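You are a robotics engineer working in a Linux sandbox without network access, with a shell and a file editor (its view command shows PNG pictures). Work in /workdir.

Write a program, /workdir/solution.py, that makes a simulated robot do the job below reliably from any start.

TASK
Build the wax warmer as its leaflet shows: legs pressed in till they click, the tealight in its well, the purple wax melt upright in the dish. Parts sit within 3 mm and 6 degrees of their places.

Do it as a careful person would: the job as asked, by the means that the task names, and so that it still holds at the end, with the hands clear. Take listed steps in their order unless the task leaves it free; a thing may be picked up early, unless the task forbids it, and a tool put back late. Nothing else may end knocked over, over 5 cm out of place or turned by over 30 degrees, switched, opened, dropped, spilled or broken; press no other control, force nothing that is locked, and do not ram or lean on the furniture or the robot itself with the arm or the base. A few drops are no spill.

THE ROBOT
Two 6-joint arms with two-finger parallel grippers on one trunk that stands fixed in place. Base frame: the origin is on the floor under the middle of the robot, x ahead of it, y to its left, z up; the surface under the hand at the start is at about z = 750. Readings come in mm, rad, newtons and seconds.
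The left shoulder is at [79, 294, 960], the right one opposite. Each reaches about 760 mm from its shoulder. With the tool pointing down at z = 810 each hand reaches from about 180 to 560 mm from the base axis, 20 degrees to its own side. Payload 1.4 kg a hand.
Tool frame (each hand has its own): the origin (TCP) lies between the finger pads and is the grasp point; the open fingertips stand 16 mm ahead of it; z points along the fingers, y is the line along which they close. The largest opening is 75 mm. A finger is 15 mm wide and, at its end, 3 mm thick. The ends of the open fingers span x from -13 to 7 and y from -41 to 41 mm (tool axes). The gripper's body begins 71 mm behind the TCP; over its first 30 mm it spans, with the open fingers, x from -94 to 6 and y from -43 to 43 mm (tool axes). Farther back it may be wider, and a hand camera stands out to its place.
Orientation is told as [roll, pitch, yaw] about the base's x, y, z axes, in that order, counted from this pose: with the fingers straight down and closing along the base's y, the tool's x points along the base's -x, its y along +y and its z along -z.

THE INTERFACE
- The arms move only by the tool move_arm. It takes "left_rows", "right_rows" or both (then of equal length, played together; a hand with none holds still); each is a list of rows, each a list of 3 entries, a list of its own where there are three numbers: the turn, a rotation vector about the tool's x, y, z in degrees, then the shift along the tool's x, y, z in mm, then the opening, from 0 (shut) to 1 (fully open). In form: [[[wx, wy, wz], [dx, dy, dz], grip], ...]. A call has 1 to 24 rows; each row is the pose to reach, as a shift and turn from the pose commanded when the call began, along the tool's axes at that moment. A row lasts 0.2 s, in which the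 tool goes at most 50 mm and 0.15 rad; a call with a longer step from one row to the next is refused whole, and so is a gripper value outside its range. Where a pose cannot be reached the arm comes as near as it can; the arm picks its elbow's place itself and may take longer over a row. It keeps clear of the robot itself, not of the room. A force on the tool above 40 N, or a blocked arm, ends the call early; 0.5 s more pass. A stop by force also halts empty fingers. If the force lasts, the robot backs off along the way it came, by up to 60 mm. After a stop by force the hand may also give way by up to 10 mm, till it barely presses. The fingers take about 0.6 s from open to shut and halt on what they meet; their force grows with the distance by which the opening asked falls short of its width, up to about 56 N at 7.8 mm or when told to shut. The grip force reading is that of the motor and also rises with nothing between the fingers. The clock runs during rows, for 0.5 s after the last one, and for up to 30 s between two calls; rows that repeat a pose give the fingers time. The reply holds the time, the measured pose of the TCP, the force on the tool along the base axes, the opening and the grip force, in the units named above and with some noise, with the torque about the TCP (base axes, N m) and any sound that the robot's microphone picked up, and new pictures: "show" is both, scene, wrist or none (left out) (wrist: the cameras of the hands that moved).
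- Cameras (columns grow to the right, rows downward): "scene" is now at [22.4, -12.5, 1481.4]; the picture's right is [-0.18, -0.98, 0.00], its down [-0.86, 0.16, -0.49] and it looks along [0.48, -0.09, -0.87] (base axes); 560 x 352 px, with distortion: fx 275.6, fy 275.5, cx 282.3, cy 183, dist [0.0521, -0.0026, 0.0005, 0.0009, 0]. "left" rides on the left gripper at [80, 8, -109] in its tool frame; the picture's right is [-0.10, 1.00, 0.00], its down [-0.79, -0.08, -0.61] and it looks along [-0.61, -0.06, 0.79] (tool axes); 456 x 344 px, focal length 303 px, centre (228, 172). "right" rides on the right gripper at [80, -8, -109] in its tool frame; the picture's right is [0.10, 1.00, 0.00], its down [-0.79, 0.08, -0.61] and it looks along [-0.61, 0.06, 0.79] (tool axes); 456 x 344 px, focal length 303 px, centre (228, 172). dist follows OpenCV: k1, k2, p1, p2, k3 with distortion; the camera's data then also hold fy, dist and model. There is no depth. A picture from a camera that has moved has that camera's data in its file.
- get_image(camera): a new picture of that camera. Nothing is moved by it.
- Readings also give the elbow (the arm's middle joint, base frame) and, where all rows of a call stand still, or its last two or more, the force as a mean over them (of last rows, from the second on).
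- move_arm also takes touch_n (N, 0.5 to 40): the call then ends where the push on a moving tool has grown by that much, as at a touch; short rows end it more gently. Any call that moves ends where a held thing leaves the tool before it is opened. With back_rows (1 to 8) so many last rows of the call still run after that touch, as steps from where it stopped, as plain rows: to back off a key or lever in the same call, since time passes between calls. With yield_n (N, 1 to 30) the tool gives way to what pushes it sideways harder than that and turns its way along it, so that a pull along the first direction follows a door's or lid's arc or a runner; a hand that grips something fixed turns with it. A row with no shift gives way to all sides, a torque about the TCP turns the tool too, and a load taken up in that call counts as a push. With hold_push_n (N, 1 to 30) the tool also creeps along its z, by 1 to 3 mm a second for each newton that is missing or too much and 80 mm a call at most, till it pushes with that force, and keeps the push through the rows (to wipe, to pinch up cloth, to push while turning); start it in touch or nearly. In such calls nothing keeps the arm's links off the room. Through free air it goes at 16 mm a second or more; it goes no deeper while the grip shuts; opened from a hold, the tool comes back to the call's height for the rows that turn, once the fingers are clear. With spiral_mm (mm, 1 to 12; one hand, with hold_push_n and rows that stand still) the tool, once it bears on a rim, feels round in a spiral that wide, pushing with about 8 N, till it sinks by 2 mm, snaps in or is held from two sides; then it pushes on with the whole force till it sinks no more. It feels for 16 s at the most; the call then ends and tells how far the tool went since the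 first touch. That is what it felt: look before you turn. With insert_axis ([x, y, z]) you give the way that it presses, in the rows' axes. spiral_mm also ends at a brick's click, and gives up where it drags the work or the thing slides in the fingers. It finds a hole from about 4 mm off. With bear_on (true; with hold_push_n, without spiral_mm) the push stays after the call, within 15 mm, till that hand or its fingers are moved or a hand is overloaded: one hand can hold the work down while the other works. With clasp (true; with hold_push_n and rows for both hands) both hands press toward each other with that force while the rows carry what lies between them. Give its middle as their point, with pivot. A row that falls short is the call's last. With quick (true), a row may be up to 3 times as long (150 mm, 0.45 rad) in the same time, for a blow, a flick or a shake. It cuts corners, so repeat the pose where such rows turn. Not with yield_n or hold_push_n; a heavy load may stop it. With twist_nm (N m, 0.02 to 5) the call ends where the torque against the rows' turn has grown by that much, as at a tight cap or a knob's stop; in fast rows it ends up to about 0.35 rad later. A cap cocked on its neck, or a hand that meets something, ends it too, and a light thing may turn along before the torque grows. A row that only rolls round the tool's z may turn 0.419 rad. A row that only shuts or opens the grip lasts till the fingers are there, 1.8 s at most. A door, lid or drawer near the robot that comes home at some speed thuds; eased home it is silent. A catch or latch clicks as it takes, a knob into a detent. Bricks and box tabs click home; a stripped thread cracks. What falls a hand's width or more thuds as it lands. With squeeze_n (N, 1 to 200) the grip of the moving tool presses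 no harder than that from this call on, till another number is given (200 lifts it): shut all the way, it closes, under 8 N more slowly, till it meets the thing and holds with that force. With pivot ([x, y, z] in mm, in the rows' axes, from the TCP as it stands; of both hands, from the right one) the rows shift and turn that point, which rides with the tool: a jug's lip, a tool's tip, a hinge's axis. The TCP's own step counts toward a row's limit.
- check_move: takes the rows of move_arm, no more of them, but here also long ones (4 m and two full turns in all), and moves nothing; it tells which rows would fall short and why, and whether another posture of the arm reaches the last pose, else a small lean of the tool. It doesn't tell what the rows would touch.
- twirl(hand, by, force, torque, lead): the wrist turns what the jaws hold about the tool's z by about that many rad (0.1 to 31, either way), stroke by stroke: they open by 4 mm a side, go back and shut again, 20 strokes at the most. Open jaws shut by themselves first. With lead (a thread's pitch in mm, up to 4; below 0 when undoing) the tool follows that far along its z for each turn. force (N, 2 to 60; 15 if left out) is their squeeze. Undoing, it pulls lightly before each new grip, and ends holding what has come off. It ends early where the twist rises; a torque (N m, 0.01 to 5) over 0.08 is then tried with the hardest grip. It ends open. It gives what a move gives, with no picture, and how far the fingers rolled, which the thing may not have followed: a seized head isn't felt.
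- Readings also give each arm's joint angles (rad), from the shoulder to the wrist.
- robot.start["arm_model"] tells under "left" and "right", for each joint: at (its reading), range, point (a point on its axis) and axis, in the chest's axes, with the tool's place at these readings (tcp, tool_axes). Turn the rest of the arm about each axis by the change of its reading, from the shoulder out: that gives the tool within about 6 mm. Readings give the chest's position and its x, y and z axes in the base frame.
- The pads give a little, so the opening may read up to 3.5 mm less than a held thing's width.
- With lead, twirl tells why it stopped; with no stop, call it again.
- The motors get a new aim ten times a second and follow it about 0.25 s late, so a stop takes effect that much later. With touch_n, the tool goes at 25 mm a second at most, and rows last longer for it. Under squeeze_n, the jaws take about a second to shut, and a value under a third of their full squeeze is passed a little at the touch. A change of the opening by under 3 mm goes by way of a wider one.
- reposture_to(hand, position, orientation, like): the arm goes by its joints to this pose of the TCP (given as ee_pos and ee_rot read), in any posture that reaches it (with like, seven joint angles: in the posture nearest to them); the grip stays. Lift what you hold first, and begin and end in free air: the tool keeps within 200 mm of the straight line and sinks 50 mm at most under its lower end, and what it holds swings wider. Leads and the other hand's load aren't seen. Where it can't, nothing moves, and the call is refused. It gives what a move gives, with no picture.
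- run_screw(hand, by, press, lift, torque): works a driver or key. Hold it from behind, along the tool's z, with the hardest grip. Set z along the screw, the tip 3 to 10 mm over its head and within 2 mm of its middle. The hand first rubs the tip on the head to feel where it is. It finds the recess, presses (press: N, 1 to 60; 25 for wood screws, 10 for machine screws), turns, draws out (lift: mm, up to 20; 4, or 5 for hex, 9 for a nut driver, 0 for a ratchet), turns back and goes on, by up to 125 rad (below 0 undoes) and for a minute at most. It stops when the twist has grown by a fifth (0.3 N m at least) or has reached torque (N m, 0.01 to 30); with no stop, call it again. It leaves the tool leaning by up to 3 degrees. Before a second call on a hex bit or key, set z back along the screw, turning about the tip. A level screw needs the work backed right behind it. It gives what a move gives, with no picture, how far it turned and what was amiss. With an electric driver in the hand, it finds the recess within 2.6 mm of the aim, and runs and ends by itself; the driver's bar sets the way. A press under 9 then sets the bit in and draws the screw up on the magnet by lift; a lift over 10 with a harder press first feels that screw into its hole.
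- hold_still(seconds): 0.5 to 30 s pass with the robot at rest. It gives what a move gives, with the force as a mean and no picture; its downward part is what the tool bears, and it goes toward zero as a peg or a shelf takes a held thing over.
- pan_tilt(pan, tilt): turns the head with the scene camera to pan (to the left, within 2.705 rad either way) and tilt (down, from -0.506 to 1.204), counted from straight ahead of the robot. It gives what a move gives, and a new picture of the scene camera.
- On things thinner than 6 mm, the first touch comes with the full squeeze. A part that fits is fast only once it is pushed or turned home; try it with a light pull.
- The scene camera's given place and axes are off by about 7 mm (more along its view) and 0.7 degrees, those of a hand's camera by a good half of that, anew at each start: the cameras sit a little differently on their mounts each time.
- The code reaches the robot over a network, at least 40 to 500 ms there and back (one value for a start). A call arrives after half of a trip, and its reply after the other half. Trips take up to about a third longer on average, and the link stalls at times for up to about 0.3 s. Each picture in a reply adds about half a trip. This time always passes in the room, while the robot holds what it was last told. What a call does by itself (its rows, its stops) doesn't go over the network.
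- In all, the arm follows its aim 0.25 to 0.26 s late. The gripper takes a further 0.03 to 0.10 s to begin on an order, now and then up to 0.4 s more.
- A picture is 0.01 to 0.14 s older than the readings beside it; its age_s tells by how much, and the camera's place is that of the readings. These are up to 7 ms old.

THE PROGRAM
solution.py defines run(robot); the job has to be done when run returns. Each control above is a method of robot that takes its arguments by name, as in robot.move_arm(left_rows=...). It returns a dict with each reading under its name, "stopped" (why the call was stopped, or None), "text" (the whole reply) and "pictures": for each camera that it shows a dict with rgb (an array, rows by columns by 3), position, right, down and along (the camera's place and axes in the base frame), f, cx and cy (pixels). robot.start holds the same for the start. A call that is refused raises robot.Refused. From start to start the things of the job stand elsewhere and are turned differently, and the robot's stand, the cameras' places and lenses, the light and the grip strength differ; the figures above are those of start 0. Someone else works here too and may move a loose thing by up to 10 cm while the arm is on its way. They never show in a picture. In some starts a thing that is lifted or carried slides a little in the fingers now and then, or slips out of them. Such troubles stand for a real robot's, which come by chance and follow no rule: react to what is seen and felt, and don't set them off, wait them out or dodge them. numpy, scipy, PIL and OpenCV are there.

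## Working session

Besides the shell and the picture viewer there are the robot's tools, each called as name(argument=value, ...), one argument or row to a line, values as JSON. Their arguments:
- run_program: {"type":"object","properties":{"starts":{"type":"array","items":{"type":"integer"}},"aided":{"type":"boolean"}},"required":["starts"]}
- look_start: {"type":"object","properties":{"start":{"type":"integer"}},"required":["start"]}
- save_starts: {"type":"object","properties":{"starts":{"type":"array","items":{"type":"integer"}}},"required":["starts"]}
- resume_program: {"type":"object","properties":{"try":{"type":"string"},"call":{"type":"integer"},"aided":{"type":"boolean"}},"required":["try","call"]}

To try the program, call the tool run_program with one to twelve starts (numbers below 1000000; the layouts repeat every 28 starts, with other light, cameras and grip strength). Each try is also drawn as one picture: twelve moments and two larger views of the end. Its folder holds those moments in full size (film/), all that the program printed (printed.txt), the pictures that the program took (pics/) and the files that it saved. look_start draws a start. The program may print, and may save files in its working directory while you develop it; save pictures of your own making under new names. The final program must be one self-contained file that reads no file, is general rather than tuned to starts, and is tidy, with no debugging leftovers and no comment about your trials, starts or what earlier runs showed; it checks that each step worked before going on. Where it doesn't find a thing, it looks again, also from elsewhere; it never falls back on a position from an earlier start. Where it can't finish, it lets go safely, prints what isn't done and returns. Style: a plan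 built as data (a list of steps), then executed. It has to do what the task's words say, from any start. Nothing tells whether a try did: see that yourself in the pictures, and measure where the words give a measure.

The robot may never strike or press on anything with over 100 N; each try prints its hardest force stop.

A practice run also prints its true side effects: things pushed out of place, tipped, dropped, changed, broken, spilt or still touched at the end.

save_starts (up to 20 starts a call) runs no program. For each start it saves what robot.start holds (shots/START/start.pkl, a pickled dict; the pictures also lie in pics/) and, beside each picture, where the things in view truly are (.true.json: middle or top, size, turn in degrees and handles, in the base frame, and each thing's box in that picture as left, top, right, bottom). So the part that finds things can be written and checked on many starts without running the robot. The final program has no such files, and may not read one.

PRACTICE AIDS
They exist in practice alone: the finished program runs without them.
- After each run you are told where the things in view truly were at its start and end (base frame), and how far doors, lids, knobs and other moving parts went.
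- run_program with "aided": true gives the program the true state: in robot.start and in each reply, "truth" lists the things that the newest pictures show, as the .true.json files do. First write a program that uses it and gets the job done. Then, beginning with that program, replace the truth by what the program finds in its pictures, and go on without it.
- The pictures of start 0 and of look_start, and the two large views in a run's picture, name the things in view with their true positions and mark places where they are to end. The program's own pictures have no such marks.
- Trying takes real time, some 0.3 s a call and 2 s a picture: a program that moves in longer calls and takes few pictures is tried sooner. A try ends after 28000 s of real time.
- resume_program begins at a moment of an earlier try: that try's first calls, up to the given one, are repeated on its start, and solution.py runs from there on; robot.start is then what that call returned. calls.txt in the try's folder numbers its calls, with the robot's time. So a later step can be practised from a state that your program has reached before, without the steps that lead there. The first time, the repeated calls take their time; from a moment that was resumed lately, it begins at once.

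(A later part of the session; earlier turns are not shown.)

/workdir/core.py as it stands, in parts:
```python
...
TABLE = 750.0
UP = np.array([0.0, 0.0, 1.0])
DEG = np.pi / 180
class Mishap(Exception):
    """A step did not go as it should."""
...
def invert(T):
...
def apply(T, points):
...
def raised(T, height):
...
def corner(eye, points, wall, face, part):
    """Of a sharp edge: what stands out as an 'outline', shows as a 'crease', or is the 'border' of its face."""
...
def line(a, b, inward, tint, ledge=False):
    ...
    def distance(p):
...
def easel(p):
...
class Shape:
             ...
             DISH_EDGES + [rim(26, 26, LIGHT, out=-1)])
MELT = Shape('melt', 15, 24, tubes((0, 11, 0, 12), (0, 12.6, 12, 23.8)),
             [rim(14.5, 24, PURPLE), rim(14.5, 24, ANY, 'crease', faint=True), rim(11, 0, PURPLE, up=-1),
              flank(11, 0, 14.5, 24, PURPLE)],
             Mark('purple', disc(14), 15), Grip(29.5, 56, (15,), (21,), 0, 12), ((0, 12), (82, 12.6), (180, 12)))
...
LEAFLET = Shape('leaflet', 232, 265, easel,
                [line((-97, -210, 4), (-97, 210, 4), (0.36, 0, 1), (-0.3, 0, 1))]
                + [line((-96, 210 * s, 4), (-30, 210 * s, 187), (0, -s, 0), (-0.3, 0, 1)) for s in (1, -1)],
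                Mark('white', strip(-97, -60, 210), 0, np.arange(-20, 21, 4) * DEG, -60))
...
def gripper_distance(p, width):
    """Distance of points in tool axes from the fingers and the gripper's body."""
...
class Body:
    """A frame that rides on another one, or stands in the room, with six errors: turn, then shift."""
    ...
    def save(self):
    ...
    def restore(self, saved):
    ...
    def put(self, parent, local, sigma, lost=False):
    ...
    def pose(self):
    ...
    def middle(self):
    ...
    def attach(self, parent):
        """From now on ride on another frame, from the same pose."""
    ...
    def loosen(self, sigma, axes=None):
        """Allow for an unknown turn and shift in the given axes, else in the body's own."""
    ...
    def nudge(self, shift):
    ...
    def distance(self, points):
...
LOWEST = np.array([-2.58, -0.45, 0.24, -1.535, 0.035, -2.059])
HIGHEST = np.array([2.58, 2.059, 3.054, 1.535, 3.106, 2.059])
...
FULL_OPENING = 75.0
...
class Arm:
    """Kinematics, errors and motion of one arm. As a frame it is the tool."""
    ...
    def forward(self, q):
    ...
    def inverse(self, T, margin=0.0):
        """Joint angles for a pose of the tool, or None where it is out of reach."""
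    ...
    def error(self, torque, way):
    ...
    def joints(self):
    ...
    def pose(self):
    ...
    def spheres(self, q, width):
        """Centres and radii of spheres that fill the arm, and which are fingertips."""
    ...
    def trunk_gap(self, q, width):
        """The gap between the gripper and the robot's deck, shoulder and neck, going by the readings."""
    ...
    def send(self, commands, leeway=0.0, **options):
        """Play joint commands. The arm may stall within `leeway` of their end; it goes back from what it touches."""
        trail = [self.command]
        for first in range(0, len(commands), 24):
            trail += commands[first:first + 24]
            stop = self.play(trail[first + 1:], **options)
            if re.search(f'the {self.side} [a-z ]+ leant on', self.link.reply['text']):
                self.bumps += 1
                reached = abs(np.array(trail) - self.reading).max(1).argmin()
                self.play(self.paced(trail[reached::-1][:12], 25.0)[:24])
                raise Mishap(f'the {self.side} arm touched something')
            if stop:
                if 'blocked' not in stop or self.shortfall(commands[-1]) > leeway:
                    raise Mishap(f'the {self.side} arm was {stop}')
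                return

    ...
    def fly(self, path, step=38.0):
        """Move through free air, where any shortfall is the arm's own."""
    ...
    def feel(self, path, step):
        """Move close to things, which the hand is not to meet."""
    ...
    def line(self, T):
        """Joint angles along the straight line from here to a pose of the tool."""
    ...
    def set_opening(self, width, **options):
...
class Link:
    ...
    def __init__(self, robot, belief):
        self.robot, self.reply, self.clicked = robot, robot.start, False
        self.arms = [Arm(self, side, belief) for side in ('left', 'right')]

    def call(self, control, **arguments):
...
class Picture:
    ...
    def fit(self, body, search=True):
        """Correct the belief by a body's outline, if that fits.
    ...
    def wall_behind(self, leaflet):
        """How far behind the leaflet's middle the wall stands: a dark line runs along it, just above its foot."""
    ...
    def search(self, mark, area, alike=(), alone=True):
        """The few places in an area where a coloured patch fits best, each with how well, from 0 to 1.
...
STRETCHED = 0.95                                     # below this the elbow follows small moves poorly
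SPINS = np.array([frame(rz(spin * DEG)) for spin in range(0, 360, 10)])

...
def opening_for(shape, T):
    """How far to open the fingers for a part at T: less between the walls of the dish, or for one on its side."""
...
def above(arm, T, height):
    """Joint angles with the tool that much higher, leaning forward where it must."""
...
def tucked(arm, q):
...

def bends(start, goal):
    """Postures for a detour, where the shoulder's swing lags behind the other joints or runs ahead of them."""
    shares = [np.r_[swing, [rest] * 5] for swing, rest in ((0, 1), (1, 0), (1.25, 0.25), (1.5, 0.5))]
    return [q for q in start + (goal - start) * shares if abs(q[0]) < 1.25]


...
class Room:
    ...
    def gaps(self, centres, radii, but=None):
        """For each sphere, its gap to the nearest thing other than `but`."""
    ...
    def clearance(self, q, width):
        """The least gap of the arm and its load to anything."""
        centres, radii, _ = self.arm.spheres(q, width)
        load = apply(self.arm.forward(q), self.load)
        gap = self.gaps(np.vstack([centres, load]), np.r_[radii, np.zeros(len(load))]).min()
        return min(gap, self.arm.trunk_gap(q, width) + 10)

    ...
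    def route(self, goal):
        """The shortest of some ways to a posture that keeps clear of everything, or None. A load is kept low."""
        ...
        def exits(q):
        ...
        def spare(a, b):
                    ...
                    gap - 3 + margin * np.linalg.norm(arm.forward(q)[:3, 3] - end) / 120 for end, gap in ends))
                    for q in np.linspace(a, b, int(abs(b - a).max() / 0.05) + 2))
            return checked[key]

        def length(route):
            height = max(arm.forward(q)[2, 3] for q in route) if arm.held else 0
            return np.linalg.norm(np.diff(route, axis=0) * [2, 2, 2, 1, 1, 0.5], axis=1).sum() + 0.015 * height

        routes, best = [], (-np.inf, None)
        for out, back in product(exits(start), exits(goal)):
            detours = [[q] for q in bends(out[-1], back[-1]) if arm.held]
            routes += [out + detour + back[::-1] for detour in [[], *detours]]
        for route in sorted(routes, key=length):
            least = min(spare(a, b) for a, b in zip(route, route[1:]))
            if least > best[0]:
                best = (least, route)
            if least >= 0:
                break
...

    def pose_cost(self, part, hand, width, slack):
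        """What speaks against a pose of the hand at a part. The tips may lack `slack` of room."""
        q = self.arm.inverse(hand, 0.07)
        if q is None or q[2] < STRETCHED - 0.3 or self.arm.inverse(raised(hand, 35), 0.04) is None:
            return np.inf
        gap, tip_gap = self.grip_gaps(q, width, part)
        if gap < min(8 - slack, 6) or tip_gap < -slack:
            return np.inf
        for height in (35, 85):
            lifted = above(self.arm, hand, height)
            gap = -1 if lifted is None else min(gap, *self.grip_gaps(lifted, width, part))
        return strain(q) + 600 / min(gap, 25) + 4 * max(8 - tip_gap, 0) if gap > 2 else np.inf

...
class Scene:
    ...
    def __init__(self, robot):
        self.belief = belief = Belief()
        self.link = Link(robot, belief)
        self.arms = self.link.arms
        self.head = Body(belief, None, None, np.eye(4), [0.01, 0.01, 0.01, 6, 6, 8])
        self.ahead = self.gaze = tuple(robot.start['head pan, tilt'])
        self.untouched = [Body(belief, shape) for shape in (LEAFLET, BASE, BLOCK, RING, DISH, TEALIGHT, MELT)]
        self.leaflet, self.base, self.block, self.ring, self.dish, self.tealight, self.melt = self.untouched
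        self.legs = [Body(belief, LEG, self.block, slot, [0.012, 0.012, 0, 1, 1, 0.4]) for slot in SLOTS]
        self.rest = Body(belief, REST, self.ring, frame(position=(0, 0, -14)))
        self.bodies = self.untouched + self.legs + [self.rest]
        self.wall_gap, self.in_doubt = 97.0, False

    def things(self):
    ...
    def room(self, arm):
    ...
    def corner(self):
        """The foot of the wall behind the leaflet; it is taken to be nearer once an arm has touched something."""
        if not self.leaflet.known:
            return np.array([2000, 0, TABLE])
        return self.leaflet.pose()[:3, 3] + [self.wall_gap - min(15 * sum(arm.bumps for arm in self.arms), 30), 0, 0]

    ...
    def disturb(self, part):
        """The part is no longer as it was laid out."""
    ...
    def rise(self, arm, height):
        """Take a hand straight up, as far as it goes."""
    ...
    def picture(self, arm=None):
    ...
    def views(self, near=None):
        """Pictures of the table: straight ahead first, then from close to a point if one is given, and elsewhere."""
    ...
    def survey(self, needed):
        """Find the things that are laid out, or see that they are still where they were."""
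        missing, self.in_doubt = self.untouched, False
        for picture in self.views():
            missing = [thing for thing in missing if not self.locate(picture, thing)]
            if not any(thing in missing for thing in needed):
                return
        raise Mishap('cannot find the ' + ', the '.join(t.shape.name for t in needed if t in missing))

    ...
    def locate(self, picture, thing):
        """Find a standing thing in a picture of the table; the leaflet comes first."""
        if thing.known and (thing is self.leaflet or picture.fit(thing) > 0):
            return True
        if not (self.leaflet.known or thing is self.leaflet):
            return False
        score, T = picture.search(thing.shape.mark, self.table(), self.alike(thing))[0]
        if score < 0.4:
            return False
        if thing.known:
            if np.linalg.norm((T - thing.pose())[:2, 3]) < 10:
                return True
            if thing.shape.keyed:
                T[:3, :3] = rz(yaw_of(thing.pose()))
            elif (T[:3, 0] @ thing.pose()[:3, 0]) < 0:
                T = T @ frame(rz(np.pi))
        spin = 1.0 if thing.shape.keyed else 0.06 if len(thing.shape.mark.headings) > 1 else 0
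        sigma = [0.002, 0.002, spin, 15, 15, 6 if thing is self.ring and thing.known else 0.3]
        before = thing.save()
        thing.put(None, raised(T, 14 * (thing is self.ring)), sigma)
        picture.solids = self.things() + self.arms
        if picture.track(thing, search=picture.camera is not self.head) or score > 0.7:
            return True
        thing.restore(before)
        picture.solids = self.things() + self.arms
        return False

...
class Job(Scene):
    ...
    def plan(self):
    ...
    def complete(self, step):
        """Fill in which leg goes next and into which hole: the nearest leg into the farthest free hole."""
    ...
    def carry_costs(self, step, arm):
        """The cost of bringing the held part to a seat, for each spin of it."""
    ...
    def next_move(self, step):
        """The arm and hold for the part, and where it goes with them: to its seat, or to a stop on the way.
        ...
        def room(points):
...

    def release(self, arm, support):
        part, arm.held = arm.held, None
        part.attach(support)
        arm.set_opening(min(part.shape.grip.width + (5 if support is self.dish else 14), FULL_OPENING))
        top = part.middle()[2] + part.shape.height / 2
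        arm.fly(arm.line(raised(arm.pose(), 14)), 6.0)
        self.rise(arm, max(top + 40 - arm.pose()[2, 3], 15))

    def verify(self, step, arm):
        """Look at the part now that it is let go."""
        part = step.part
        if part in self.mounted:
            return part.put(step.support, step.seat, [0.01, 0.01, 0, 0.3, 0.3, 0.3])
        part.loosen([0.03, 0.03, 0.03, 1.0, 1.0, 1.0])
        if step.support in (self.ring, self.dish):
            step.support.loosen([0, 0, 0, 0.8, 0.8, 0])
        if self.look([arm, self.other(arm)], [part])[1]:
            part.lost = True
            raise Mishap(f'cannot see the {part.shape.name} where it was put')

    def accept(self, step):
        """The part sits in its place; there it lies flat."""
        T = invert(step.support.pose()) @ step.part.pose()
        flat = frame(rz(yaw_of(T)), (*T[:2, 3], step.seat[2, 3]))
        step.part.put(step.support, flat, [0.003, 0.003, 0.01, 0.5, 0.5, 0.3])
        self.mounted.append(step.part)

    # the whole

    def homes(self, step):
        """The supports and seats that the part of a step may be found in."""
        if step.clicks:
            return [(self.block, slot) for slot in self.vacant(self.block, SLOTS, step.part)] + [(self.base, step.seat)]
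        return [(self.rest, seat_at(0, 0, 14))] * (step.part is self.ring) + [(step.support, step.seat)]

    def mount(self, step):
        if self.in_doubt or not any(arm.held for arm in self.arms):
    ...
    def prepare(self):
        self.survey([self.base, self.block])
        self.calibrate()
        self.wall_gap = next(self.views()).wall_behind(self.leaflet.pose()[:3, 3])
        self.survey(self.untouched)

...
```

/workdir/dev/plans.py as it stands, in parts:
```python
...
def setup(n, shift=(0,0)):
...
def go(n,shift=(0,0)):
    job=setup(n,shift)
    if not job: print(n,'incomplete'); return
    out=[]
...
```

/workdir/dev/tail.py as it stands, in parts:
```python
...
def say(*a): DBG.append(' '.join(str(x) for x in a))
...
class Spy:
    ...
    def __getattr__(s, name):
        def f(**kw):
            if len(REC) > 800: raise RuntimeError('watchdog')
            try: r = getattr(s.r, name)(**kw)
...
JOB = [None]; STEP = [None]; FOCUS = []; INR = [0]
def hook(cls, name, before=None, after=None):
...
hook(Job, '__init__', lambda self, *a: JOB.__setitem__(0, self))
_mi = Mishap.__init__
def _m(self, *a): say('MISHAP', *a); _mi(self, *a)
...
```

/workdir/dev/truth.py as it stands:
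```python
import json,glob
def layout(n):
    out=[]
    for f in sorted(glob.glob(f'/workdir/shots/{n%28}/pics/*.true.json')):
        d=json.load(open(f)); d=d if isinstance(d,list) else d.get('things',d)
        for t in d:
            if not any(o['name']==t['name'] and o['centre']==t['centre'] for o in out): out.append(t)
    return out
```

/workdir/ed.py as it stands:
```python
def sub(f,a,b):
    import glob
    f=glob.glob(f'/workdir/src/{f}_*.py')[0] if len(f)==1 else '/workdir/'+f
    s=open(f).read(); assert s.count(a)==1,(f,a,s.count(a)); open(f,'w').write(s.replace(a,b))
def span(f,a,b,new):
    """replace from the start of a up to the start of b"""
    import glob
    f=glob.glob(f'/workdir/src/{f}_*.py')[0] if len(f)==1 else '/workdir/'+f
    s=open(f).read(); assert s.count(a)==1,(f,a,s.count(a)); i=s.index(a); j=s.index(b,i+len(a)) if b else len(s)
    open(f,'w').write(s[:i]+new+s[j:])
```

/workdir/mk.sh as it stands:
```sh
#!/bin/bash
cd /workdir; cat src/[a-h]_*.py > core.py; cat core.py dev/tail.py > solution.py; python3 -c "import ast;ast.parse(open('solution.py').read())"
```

View /workdir/v/a.png

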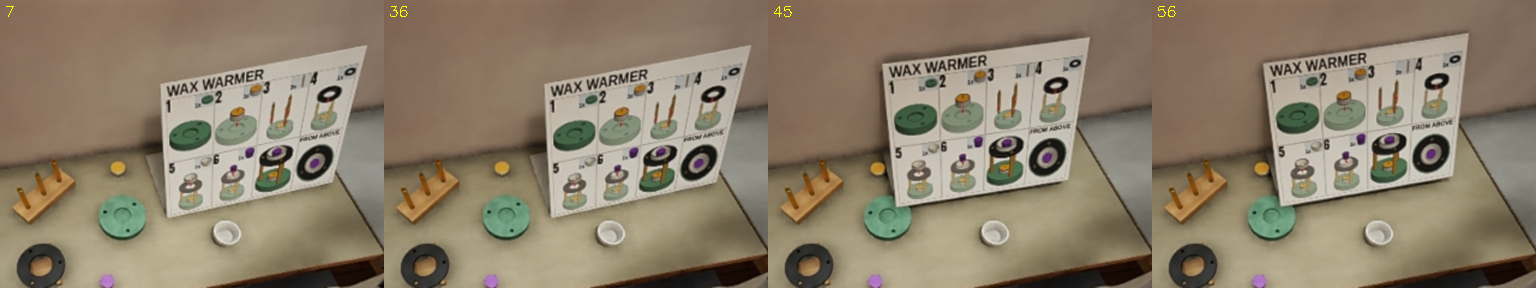

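save_starts(
  starts=[18,19,20,21,22,23,24,25,26,27],
)

```text
shots/18: start.pkl, pics/000_scene.true.json, pics/000_right.true.json, pics/000_left.true.json
shots/19: start.pkl, pics/000_scene.true.json, pics/000_right.true.json, pics/000_left.true.json
shots/20: start.pkl, pics/000_scene.true.json, pics/000_right.true.json, pics/000_left.true.json
shots/21: start.pkl, pics/000_scene.true.json, pics/000_right.true.json, pics/000_left.true.json
shots/22: start.pkl, pics/000_scene.true.json, pics/000_right.true.json, pics/000_left.true.json
shots/23: start.pkl, pics/000_scene.true.json, pics/000_right.true.json, pics/000_left.true.json
shots/24: start.pkl, pics/000_scene.true.json, pics/000_right.true.json, pics/000_left.true.json
shots/25: start.pkl, pics/000_scene.true.json, pics/000_right.true.json, pics/000_left.true.json
shots/26: start.pkl, pics/000_scene.true.json, pics/000_right.true.json, pics/000_left.true.json
shots/27: start.pkl, pics/000_scene.true.json, pics/000_right.true.json, pics/000_left.true.json
```

```bash
cd /workdir && cat > dev/route21.py <<'EOF'
import sys; sys.path.insert(0,'/workdir/dev')
from plans import *
job=setup(21); step=job.plan()[0]
print('wall',job.corner())
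arm,hold,move=job.next_move(step); H=step.part.pose()@hold; goal=above(arm,H,85); arm.width=66; room=job.room(arm)
def worst(q):
    c,r,_=arm.spheres(q,66); g=room.gaps(c,r); i=g.argmin()
    n={t.shape.name:t.distance(c[i]) for t in job.things()}; n['wall']=job.corner()[0]-c[i][0]
    return '%.0f%s%d'%(g[i],min(n,key=n.get)[:4],i)
print(arm.side,goal,worst(goal),len(arm.spheres(goal,66)[1]))
for h in (50,110,170):
    q=above(arm,arm.forward(goal),h); print(h,q,q is not None and worst(q))
r=room.route(goal); print(r)
if r:
    r=[arm.joints()]+r
    for a,b in zip(r,r[1:]): print([worst(q) for q in np.linspace(a,b,9)])
EOF
OMP_NUM_THREADS=1 python3 dev/route21.py; python3 -c "
import cv2,numpy as np
ims=[cv2.imread('/workdir/runs/049_start21/film/'+f) for f in ('02_80s.png','04_166s.png')]; print(ims[0].shape)
cv2.imwrite('/workdir/v/a.png',np.hstack([i[:260,200:] for i in ims]))"
```

```text
wall [ 591. -401.  750.]
right [0.44 0.64 1.53 0.41 1.82 0.37] 24leaf47 89
50 [0.44 0.58 1.41 0.58 1.82 0.37] 25leaf49
110 [0.44 0.56 1.2  0.81 1.82 0.37] 25leaf51
170 [0.44 0.62 0.87 1.09 1.82 0.37] 26wall52
[array([-1.05, -0.23,  1.12,  1.41,  1.57,  0.  ]), array([0.44, 0.56, 1.2 , 0.81, 1.82, 0.37]), array([0.44, 0.64, 1.53, 0.41, 1.82, 0.37])]
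['172dish75', '172dish75', '172dish75', '172dish75', '172dish75', '172dish75', '172dish75', '172dish75', '172dish75']
['172dish75', '172dish75', '169leaf0', '125leaf2', '93leaf5', '58leaf5', '29wall56', '16wall56', '25leaf51']
['25leaf51', '24wall52', '23wall52', '22wall52', '22wall52', '22wall52', '23wall52', '24wall52', '24leaf47']
(400, 640, 3)
```

View /workdir/v/a.png

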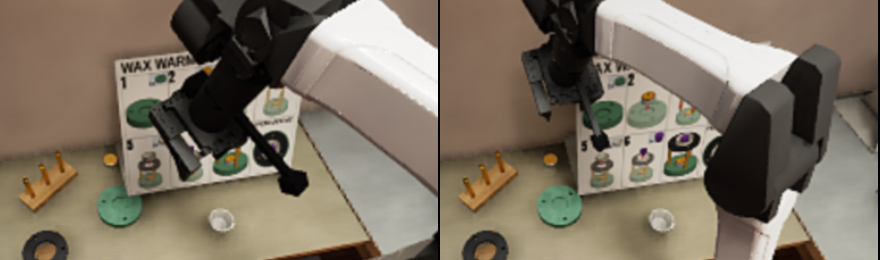

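```bash
cd /workdir && cat > /tmp/e6.py <<'EOF'
from ed import *
span('f',"        routes, best = [], (-np.inf, None)\n","    def pose_cost(",'''        def least(route):
            return min(spare(a, b) for a, b in zip(route, route[1:]))

        def widened(route):
            """The route with its corners moved to where it has more room."""
            random = np.random.default_rng(0)
            route = route if len(route) > 2 else [start, (start + goal) / 2, goal]
            for _ in range(120):
                tight = np.argmin([spare(a, b) for a, b in zip(route, route[1:])])
                if least(route) < 0:
                    i = np.clip(tight + random.integers(2), 1, len(route) - 2)
                    corner = route[i] + random.standard_normal(6) * [0.08, 0.06, 0.08, 0.1, 0.1, 0.1]
                    route = max(route, [*route[:i], comfortable(corner), *route[i + 1:]], key=least)
            return route

        routes = []
        for out, back in product(exits(start), exits(goal)):
            detours = [[q] for q in bends(out[-1], back[-1]) if arm.held]
            routes += [out + detour + back[::-1] for detour in [[], *detours]]
        for route in sorted(routes, key=length):
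            if least(route) >= 0:
                return route[1:]
        drawn_in = exits(start)[-1] + exits(goal)[-1][::-1]
        best = max(widened(max(routes, key=least)), widened(drawn_in), key=lambda route: min(least(route), 0))
        return best[1:] if least(best) > -12 else None

''')
sub('f',"def bends(start, goal):",'''def comfortable(q):
    """The nearest posture that keeps off the ends of the joints' ranges, and off a stretched elbow."""
    return np.clip(q, np.r_[-1.3, LOWEST[1], STRETCHED - 0.25, LOWEST[3:]] + 0.05, np.r_[1.3, HIGHEST[1:]] - 0.05)


def bends(start, goal):''')
sub('f',"""        gap = self.gaps(np.vstack([centres, load]), np.r_[radii, np.zeros(len(load))]).min()
        return min(gap, self.arm.trunk_gap(q, width) + 10)""","""        centres, radii = np.vstack([centres, load]), np.r_[radii, np.zeros(len(load))]
        drooping = [(easel(apply(T, centres - DROOP * UP)) - radii)[centres[:, 2] > TABLE + LEAFLET.height]
                    for thing, T in self.things if thing.shape is LEAFLET]
        return min(np.concatenate([self.gaps(centres, radii), *drooping]).min(), self.arm.trunk_gap(q, width) + 10)""")
sub('f',"SPINS = np.array(","DROOP = 25.0                                         # how much lower than believed a hand may pass over the leaflet\nSPINS = np.array(")
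EOF
PYTHONPATH=. python3 /tmp/e6.py; ./mk.sh; time OMP_NUM_THREADS=1 python3 dev/route21.py | tail -n +6 | cut -c1-330
```

```text
[array([-1.05, -0.21,  1.3 ,  1.42,  1.57,  0.  ]), array([0.87, 0.68, 1.03, 0.73, 1.94, 0.24]), array([0.44, 0.64, 1.53, 0.41, 1.82, 0.37])]
['172dish75', '172dish75', '172dish75', '172dish75', '172dish75', '172dish75', '172dish75', '172dish75', '172dish75']
['172dish75', '172dish75', '132leaf0', '88leaf2', '67leaf2', '39wall56', '33wall52', '53wall47', '104wall3']
['104wall3', '88wall47', '74wall47', '62wall47', '46wall2', '41wall52', '33wall52', '29wall52', '24leaf47']
real	0m3.258s
user	0m3.191s
sys	0m0.033s
```

```bash
cd /workdir && cat > /tmp/e7.py <<'EOF'
from ed import *
span('f',"        drawn_in = exits(start)[-1]","    def pose_cost(",'''        drawn_in, roomiest = exits(start)[-1] + exits(goal)[-1][::-1], max(routes, key=least)
        choices = (roomiest, drawn_in) if arm.held else (drawn_in, roomiest)
        best = max(map(widened, choices), key=lambda route: min(least(route), -2))
        return best[1:] if least(best) > -12 else None

''')
# going back from a knock, and looking for the leaflet again after one
span('d',"            if re.search(f'the {self.side} [a-z ]+ leant on'","                reached = abs(","""            leant = re.search(f'the {self.side} [a-z ]+ leant on', self.link.reply['text'])
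            if leant or 'force on the tool' in (stop or ''):
                self.bumps, self.link.knocked = self.bumps + bool(leant), True
""")
sub('d',"""        self.robot, self.reply, self.clicked = robot, robot.start, False
""","""        self.robot, self.reply = robot, robot.start
        self.clicked = self.knocked = False
""")
sub('g',"""        self.wall_gap, self.in_doubt = 97.0, False
""","""        self.site = Body(belief, None, self.leaflet, np.eye(4))          # where the leaflet stood at first
        self.wall_gap, self.in_doubt = 97.0, False
""")
sub('g',"        return self.leaflet.pose()[:3, 3] + [self.wall_gap","        return self.site.pose()[:3, 3] + [self.wall_gap")
sub('g',"        if thing.known and (thing is self.leaflet or picture.fit(thing) > 0):","        if thing.known and ((thing is self.leaflet and not self.link.knocked) or picture.fit(thing) > 0):")
sub('g',"""            missing = [thing for thing in missing if not self.locate(picture, thing)]
""","""            missing = [thing for thing in missing if not self.locate(picture, thing)]
            self.link.knocked = False
""")
sub('h',"""        self.wall_gap = next(self.views()).wall_behind(self.leaflet.pose()[:3, 3])
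""","""        self.site.attach(None)
        self.wall_gap = next(self.views()).wall_behind(self.site.pose()[:3, 3])
""")
# letting go inside the dish
span('h',"    def release(self, arm, support):","    def verify(self",'''    def release(self, arm, support):
        part, arm.held = arm.held, None
        part.attach(support)
        if support is self.dish:
            self.leave_dish(arm)
        else:
            arm.set_opening(min(part.shape.grip.width + 14, FULL_OPENING))
            arm.fly(arm.line(raised(arm.pose(), 14)), 6.0)
        top = part.middle()[2] + part.shape.height / 2
        self.rise(arm, max(top + 40 - arm.pose()[2, 3], 15))

    def leave_dish(self, arm):
        """Open no wider than the dish allows and draw the fingers out; if it comes along, go down and open less."""
        level, width = arm.pose(), MELT.grip.width
        room = gripper_distance(apply(invert(level) @ self.dish.pose(), DISH_MOUTH), width).min()
        for spare in (np.clip(2 * room - 5, 2, 5), 1.3, 0.5):
            arm.set_opening(width + spare)
            arm.fly(arm.line(raised(level, 11)), 6.0)
            if not self.came_along(self.dish, arm.pose()[2, 3] - level[2, 3]):
                return
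            arm.feel(arm.line(level), 4.0)
            arm.set_opening(0)
        raise Mishap('the dish sticks to the fingers')

    def came_along(self, thing, height):
        """Whether a thing shows better that much higher than where it stood."""
        self.link.call('hold_still', seconds=0.5)
        pictures, before, merits = [self.picture(arm) for arm in self.arms], thing.save(), []
        for lift in (0, height):
            thing.nudge(lift * UP)
            thing.loosen([0.03, 0.03, 0, 1, 1, 1])
            merits.append(sum(picture.fit(thing) for picture in pictures))
            thing.restore(before)
        return merits[1] > max(merits[0], 0) + 1

''')
sub('b',"MELT = Shape('melt'","DISH_MOUTH = [(26 * np.cos(turn), 26 * np.sin(turn), z) for turn in np.arange(0, 360, 3) * DEG for z in (20, 26)]\nMELT = Shape('melt'")
sub('dev/tail.py',"_mi = Mishap.__init__","""hook(Job, 'came_along', after=lambda self, r, c, thing, h: say('ALONG', r, '%.1f' % h, 'w', [a.width for a in self.arms]))
WEDGE = []
_open = Arm.set_opening
def _wide(self, width, **k):
    if WEDGE and 30 < width < 35 and JOB[0].melt.parent is JOB[0].dish: width = WEDGE.pop(); say('INJECT wedge')
    return _open(self, width, **k)
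Arm.set_opening = _wide
_mi = Mishap.__init__""")
EOF
PYTHONPATH=. python3 /tmp/e7.py; ./mk.sh; awk 'length>120' core.py
cat > dev/routes.py <<'EOF'
# offline: least clearance along the routes of every step (to the part, to the seat, back), and that at their ends
import sys; sys.path.insert(0,'/workdir/dev')
from plans import *
def setq(arm,q): arm.reading=q-arm.error(arm.torque,arm.way)
def trip(job,arm,goal):
    room=job.room(arm); t=time.time(); r=room.route(goal); w=max(arm.width,10); ends=min(room.clearance(q,w) for q in (arm.joints(),goal))
    if not r: setq(arm,goal); return 'NONE'
    r=[arm.joints()]+r; c=min(room.clearance(q,w) for a,b in zip(r,r[1:]) for q in np.linspace(a,b,40)); setq(arm,goal)
    return '%.0f/%.0f%s'%(c,ends,'*'*(time.time()-t>1)) if c<20 or time.time()-t>1 else '.'
for n in map(int,sys.argv[1:]):
    job=setup(n)
    if not job: print(n,'incomplete'); continue
    out=[]
    for step in job.plan():
        step=job.complete(step); part=step.part; job.disturb(part)
        arm,hold,move=job.next_move(step)
        if arm is None or move is not step: out.append('VIA')
        else:
            H=part.pose()@hold; arm.width=opening_for(part.shape,part.pose()); o=[trip(job,arm,above(arm,H,85))]
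            setq(arm,arm.inverse(raised(H,32))); arm.held=part; part.put(arm,invert(hold),np.zeros(6)); arm.width=part.shape.grip.width
            costs,hands=job.carry_costs(step,arm); G=hands[costs.argmin()]; o.append(trip(job,arm,above(arm,G,step.depth+40)))
            arm.held=None; part.put(step.support,step.seat,np.zeros(6)); arm.width+=14; setq(arm,above(arm,G,max(part.middle()[2]+part.shape.height/2+40-G[2,3],29)))
            o.append(trip(job,arm,tucked(arm,arm.joints()))); setq(arm,arm.park); out.append(' '.join(o))
        part.put(step.support,step.seat,np.zeros(6)); job.mounted.append(part)
    print(n,' | '.join(out),flush=True)
EOF
export OMP_NUM_THREADS=1 OPENBLAS_NUM_THREADS=1; (python3 dev/routes.py $(seq 0 13) > /tmp/l1.txt 2>&1 & python3 dev/routes.py $(seq 14 27) > /tmp/l2.txt 2>&1; wait); cat /tmp/l1.txt /tmp/l2.txt | sed 's/\. \. \./-/g'
```

```text
0 - | - | - | - | - | - | -
1 - | - | . 19/19 19/19 | - | - | - | -
2 - | . 20/21 . | - | - | . 20/33 . | - | -
3 - | - | . 19/21 . | - | - | - | -
4 - | - | - | - | - | - | -
5 - | - | - | - | - | - | -
6 . 17/17* 17/17* | - | - | - | - | . 18/18* 18/18* | -
7 - | - | - | - | - | - | -
8 - | - | - | - | - | - | . 19/25 .
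9 - | - | - | - | - | - | -
10 - | - | - | - | - | - | -
11 - | - | - | - | . 20/32 . | - | -
12 incomplete
13 - | - | - | - | - | . 15/31 . | -
14 - | - | - | - | - | - | -
15 incomplete
16 - | - | . 20/21 . | - | - | - | -
17 - | - | . . 18/18* | - | - | - | 18/18 18/18* .
18 - | - | - | - | - | - | -
19 25/25* . . | - | - | - | - | - | -
20 - | - | - | - | - | - | -
21 24/24* . . | - | - | - | - | - | -
22 - | - | - | - | - | - | . 19/30 .
23 incomplete
24 - | - | - | . 19/21 . | - | - | -
25 - | - | - | - | - | - | -
26 - | - | - | - | - | - | -
27 - | - | - | - | - | - | -
```

```bash
cd /workdir && rm -rf src_v11; cp -r src src_v11; sed -i 's/if len(REC) > 800:/if len(REC) > 1000:/' dev/tail.py; ./mk.sh; sed -i 's/^WEDGE = \[\]/WEDGE = [43]/' solution.py; grep -n "^WEDGE" solution.py
```

```text
2109:WEDGE = [43]
```

run_program(
  starts=[49,50,77],
  aided=true,
)

```text
start 49: the program ran to its end; ended at 706 s after 416 calls; force stops 0; side effects: none; picture: runs/052_start49/film.png
truly, at the start (base frame, mm): warmer base middle [395.0, -91.0, 761.0], turned -24.0 degrees; beeswax tealight middle [535.0, -108.0, 758.0], turned -90.0 degrees; dish ring middle [311.0, 104.0, 768.0], turned -62.0 degrees; warmer dish middle [305.0, -312.0, 763.0], turned -142.0 degrees; wax melt middle [247.0, -29.0, 762.0], turned -177.0 degrees; warmer leg middle [459.0, 120.0, 810.0], turned 127.0 degrees; warmer leg middle [489.0, 80.0, 810.0], turned 127.0 degrees; warmer leg middle [520.0, 40.0, 810.0], turned 127.0 degrees; ring rest middle [311.0, 104.0, 757.0], turned -82.0 degrees; leg block middle [489.0, 80.0, 761.0], turned -53.0 degrees; wax warmer leaflet middle [480.0, -401.0, 883.0], turned -88.0 degrees
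truly, at the end (base frame, mm): warmer base middle [395.0, -91.0, 761.0], turned -24.0 degrees; dish ring middle [396.0, -92.0, 851.0], turned -24.0 degrees; warmer dish middle [395.0, -92.0, 854.0], turned -76.0 degrees; wax melt middle [395.0, -91.0, 858.0], turned -160.0 degrees; warmer leg middle [412.0, -54.0, 810.0], turned 126.0 degrees; warmer leg middle [355.0, -96.0, 810.0], turned 87.0 degrees; wick pin middle [179.0, 471.0, 807.0], turned 90.0 degrees; pin block middle [180.0, 470.0, 767.0], turned -90.0 degrees; ball mould leaflet middle [389.0, 610.0, 883.0], turned -90.0 degrees; clamp ring middle [50.0, 485.0, 767.0], turned 90.0 degrees; upper mould half middle [20.0, 600.0, 774.0], turned 90.0 degrees; wax warmer leaflet middle [480.0, -401.0, 883.0], turned -88.0 degrees; mould tube middle [212.0, -877.0, 809.0], turned 90.0 degrees; mould tube middle [268.0, -877.0, 809.0], turned 90.0 degrees

start 50: the program ran to its end; ended at 789 s after 439 calls; force stops 0; side effects: none; picture: runs/052_start50/film.png
truly, at the start (base frame, mm): warmer base middle [433.0, -99.0, 761.0], turned 42.0 degrees; beeswax tealight middle [316.0, -162.0, 758.0], turned -7.0 degrees; dish ring middle [349.0, 85.0, 768.0], turned -63.0 degrees; warmer dish middle [378.0, -278.0, 763.0], turned 81.0 degrees; wax melt middle [569.0, -19.0, 762.0], turned -149.0 degrees; warmer leg middle [485.0, 122.0, 810.0], turned 87.0 degrees; warmer leg middle [482.0, 72.0, 810.0], turned 87.0 degrees; warmer leg middle [479.0, 22.0, 810.0], turned 87.0 degrees; ring rest middle [349.0, 85.0, 757.0], turned -83.0 degrees; leg block middle [482.0, 72.0, 761.0], turned -93.0 degrees; wax warmer leaflet middle [544.0, -410.0, 883.0], turned -90.0 degrees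; wick pin middle [229.0, 471.0, 807.0], turned 90.0 degrees; pin block middle [230.0, 470.0, 767.0], turned -90.0 degrees
truly, at the end (base frame, mm): warmer base middle [433.0, -99.0, 761.0], turned 42.0 degrees; beeswax tealight middle [433.0, -98.0, 775.0], turned 5.0 degrees; dish ring middle [433.0, -98.0, 851.0], turned -78.0 degrees; warmer dish middle [432.0, -98.0, 854.0], turned 112.0 degrees; wax melt middle [432.0, -99.0, 858.0], turned -98.0 degrees; warmer leg middle [405.0, -68.0, 810.0], turned 62.0 degrees; warmer leg middle [420.0, -138.0, 810.0], turned 43.0 degrees; warmer leg middle [473.0, -90.0, 810.0], turned 42.0 degrees; wick pin middle [229.0, 471.0, 807.0], turned 90.0 degrees; pin block middle [230.0, 470.0, 767.0], turned -90.0 degrees; ball mould leaflet middle [439.0, 610.0, 883.0], turned -90.0 degrees; wax warmer leaflet middle [544.0, -410.0, 883.0], turned -90.0 degrees; mould tube middle [262.0, -877.0, 809.0], turned 90.0 degrees; mould tube middle [318.0, -877.0, 809.0], turned 90.0 degrees

start 77: the program ran to its end; ended at 903 s after 516 calls; force stops 0; side effects: none; picture: runs/052_start77/film.png
truly, at the start (base frame, mm): warmer base middle [395.0, -91.0, 761.0], turned -24.0 degrees; beeswax tealight middle [535.0, -108.0, 758.0], turned -90.0 degrees; dish ring middle [311.0, 104.0, 768.0], turned -62.0 degrees; warmer dish middle [305.0, -312.0, 763.0], turned -142.0 degrees; wax melt middle [247.0, -29.0, 762.0], turned -177.0 degrees; warmer leg middle [459.0, 120.0, 810.0], turned 127.0 degrees; warmer leg middle [489.0, 80.0, 810.0], turned 127.0 degrees; warmer leg middle [520.0, 40.0, 810.0], turned 127.0 degrees; ring rest middle [311.0, 104.0, 757.0], turned -82.0 degrees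; leg block middle [489.0, 80.0, 761.0], turned -53.0 degrees; wax warmer leaflet middle [480.0, -401.0, 883.0], turned -88.0 degrees; pin block middle [180.0, 470.0, 767.0], turned -90.0 degrees
truly, at the end (base frame, mm): warmer base middle [395.0, -91.0, 761.0], turned -24.0 degrees; dish ring middle [395.0, -91.0, 851.0], turned -23.0 degrees; warmer dish middle [395.0, -92.0, 854.0], turned -74.0 degrees; wax melt middle [394.0, -91.0, 858.0], turned -158.0 degrees; warmer leg middle [412.0, -54.0, 810.0], turned 126.0 degrees; warmer leg middle [355.0, -96.0, 810.0], turned 86.0 degrees; wick pin middle [179.0, 471.0, 807.0], turned 90.0 degrees; pin block middle [180.0, 470.0, 767.0], turned -90.0 degrees; ball mould leaflet middle [389.0, 610.0, 883.0], turned -90.0 degrees; wax warmer leaflet middle [480.0, -401.0, 883.0], turned -88.0 degrees; mould tube middle [268.0, -877.0, 809.0], turned 90.0 degrees
the tealight is not where it was; trying again
```

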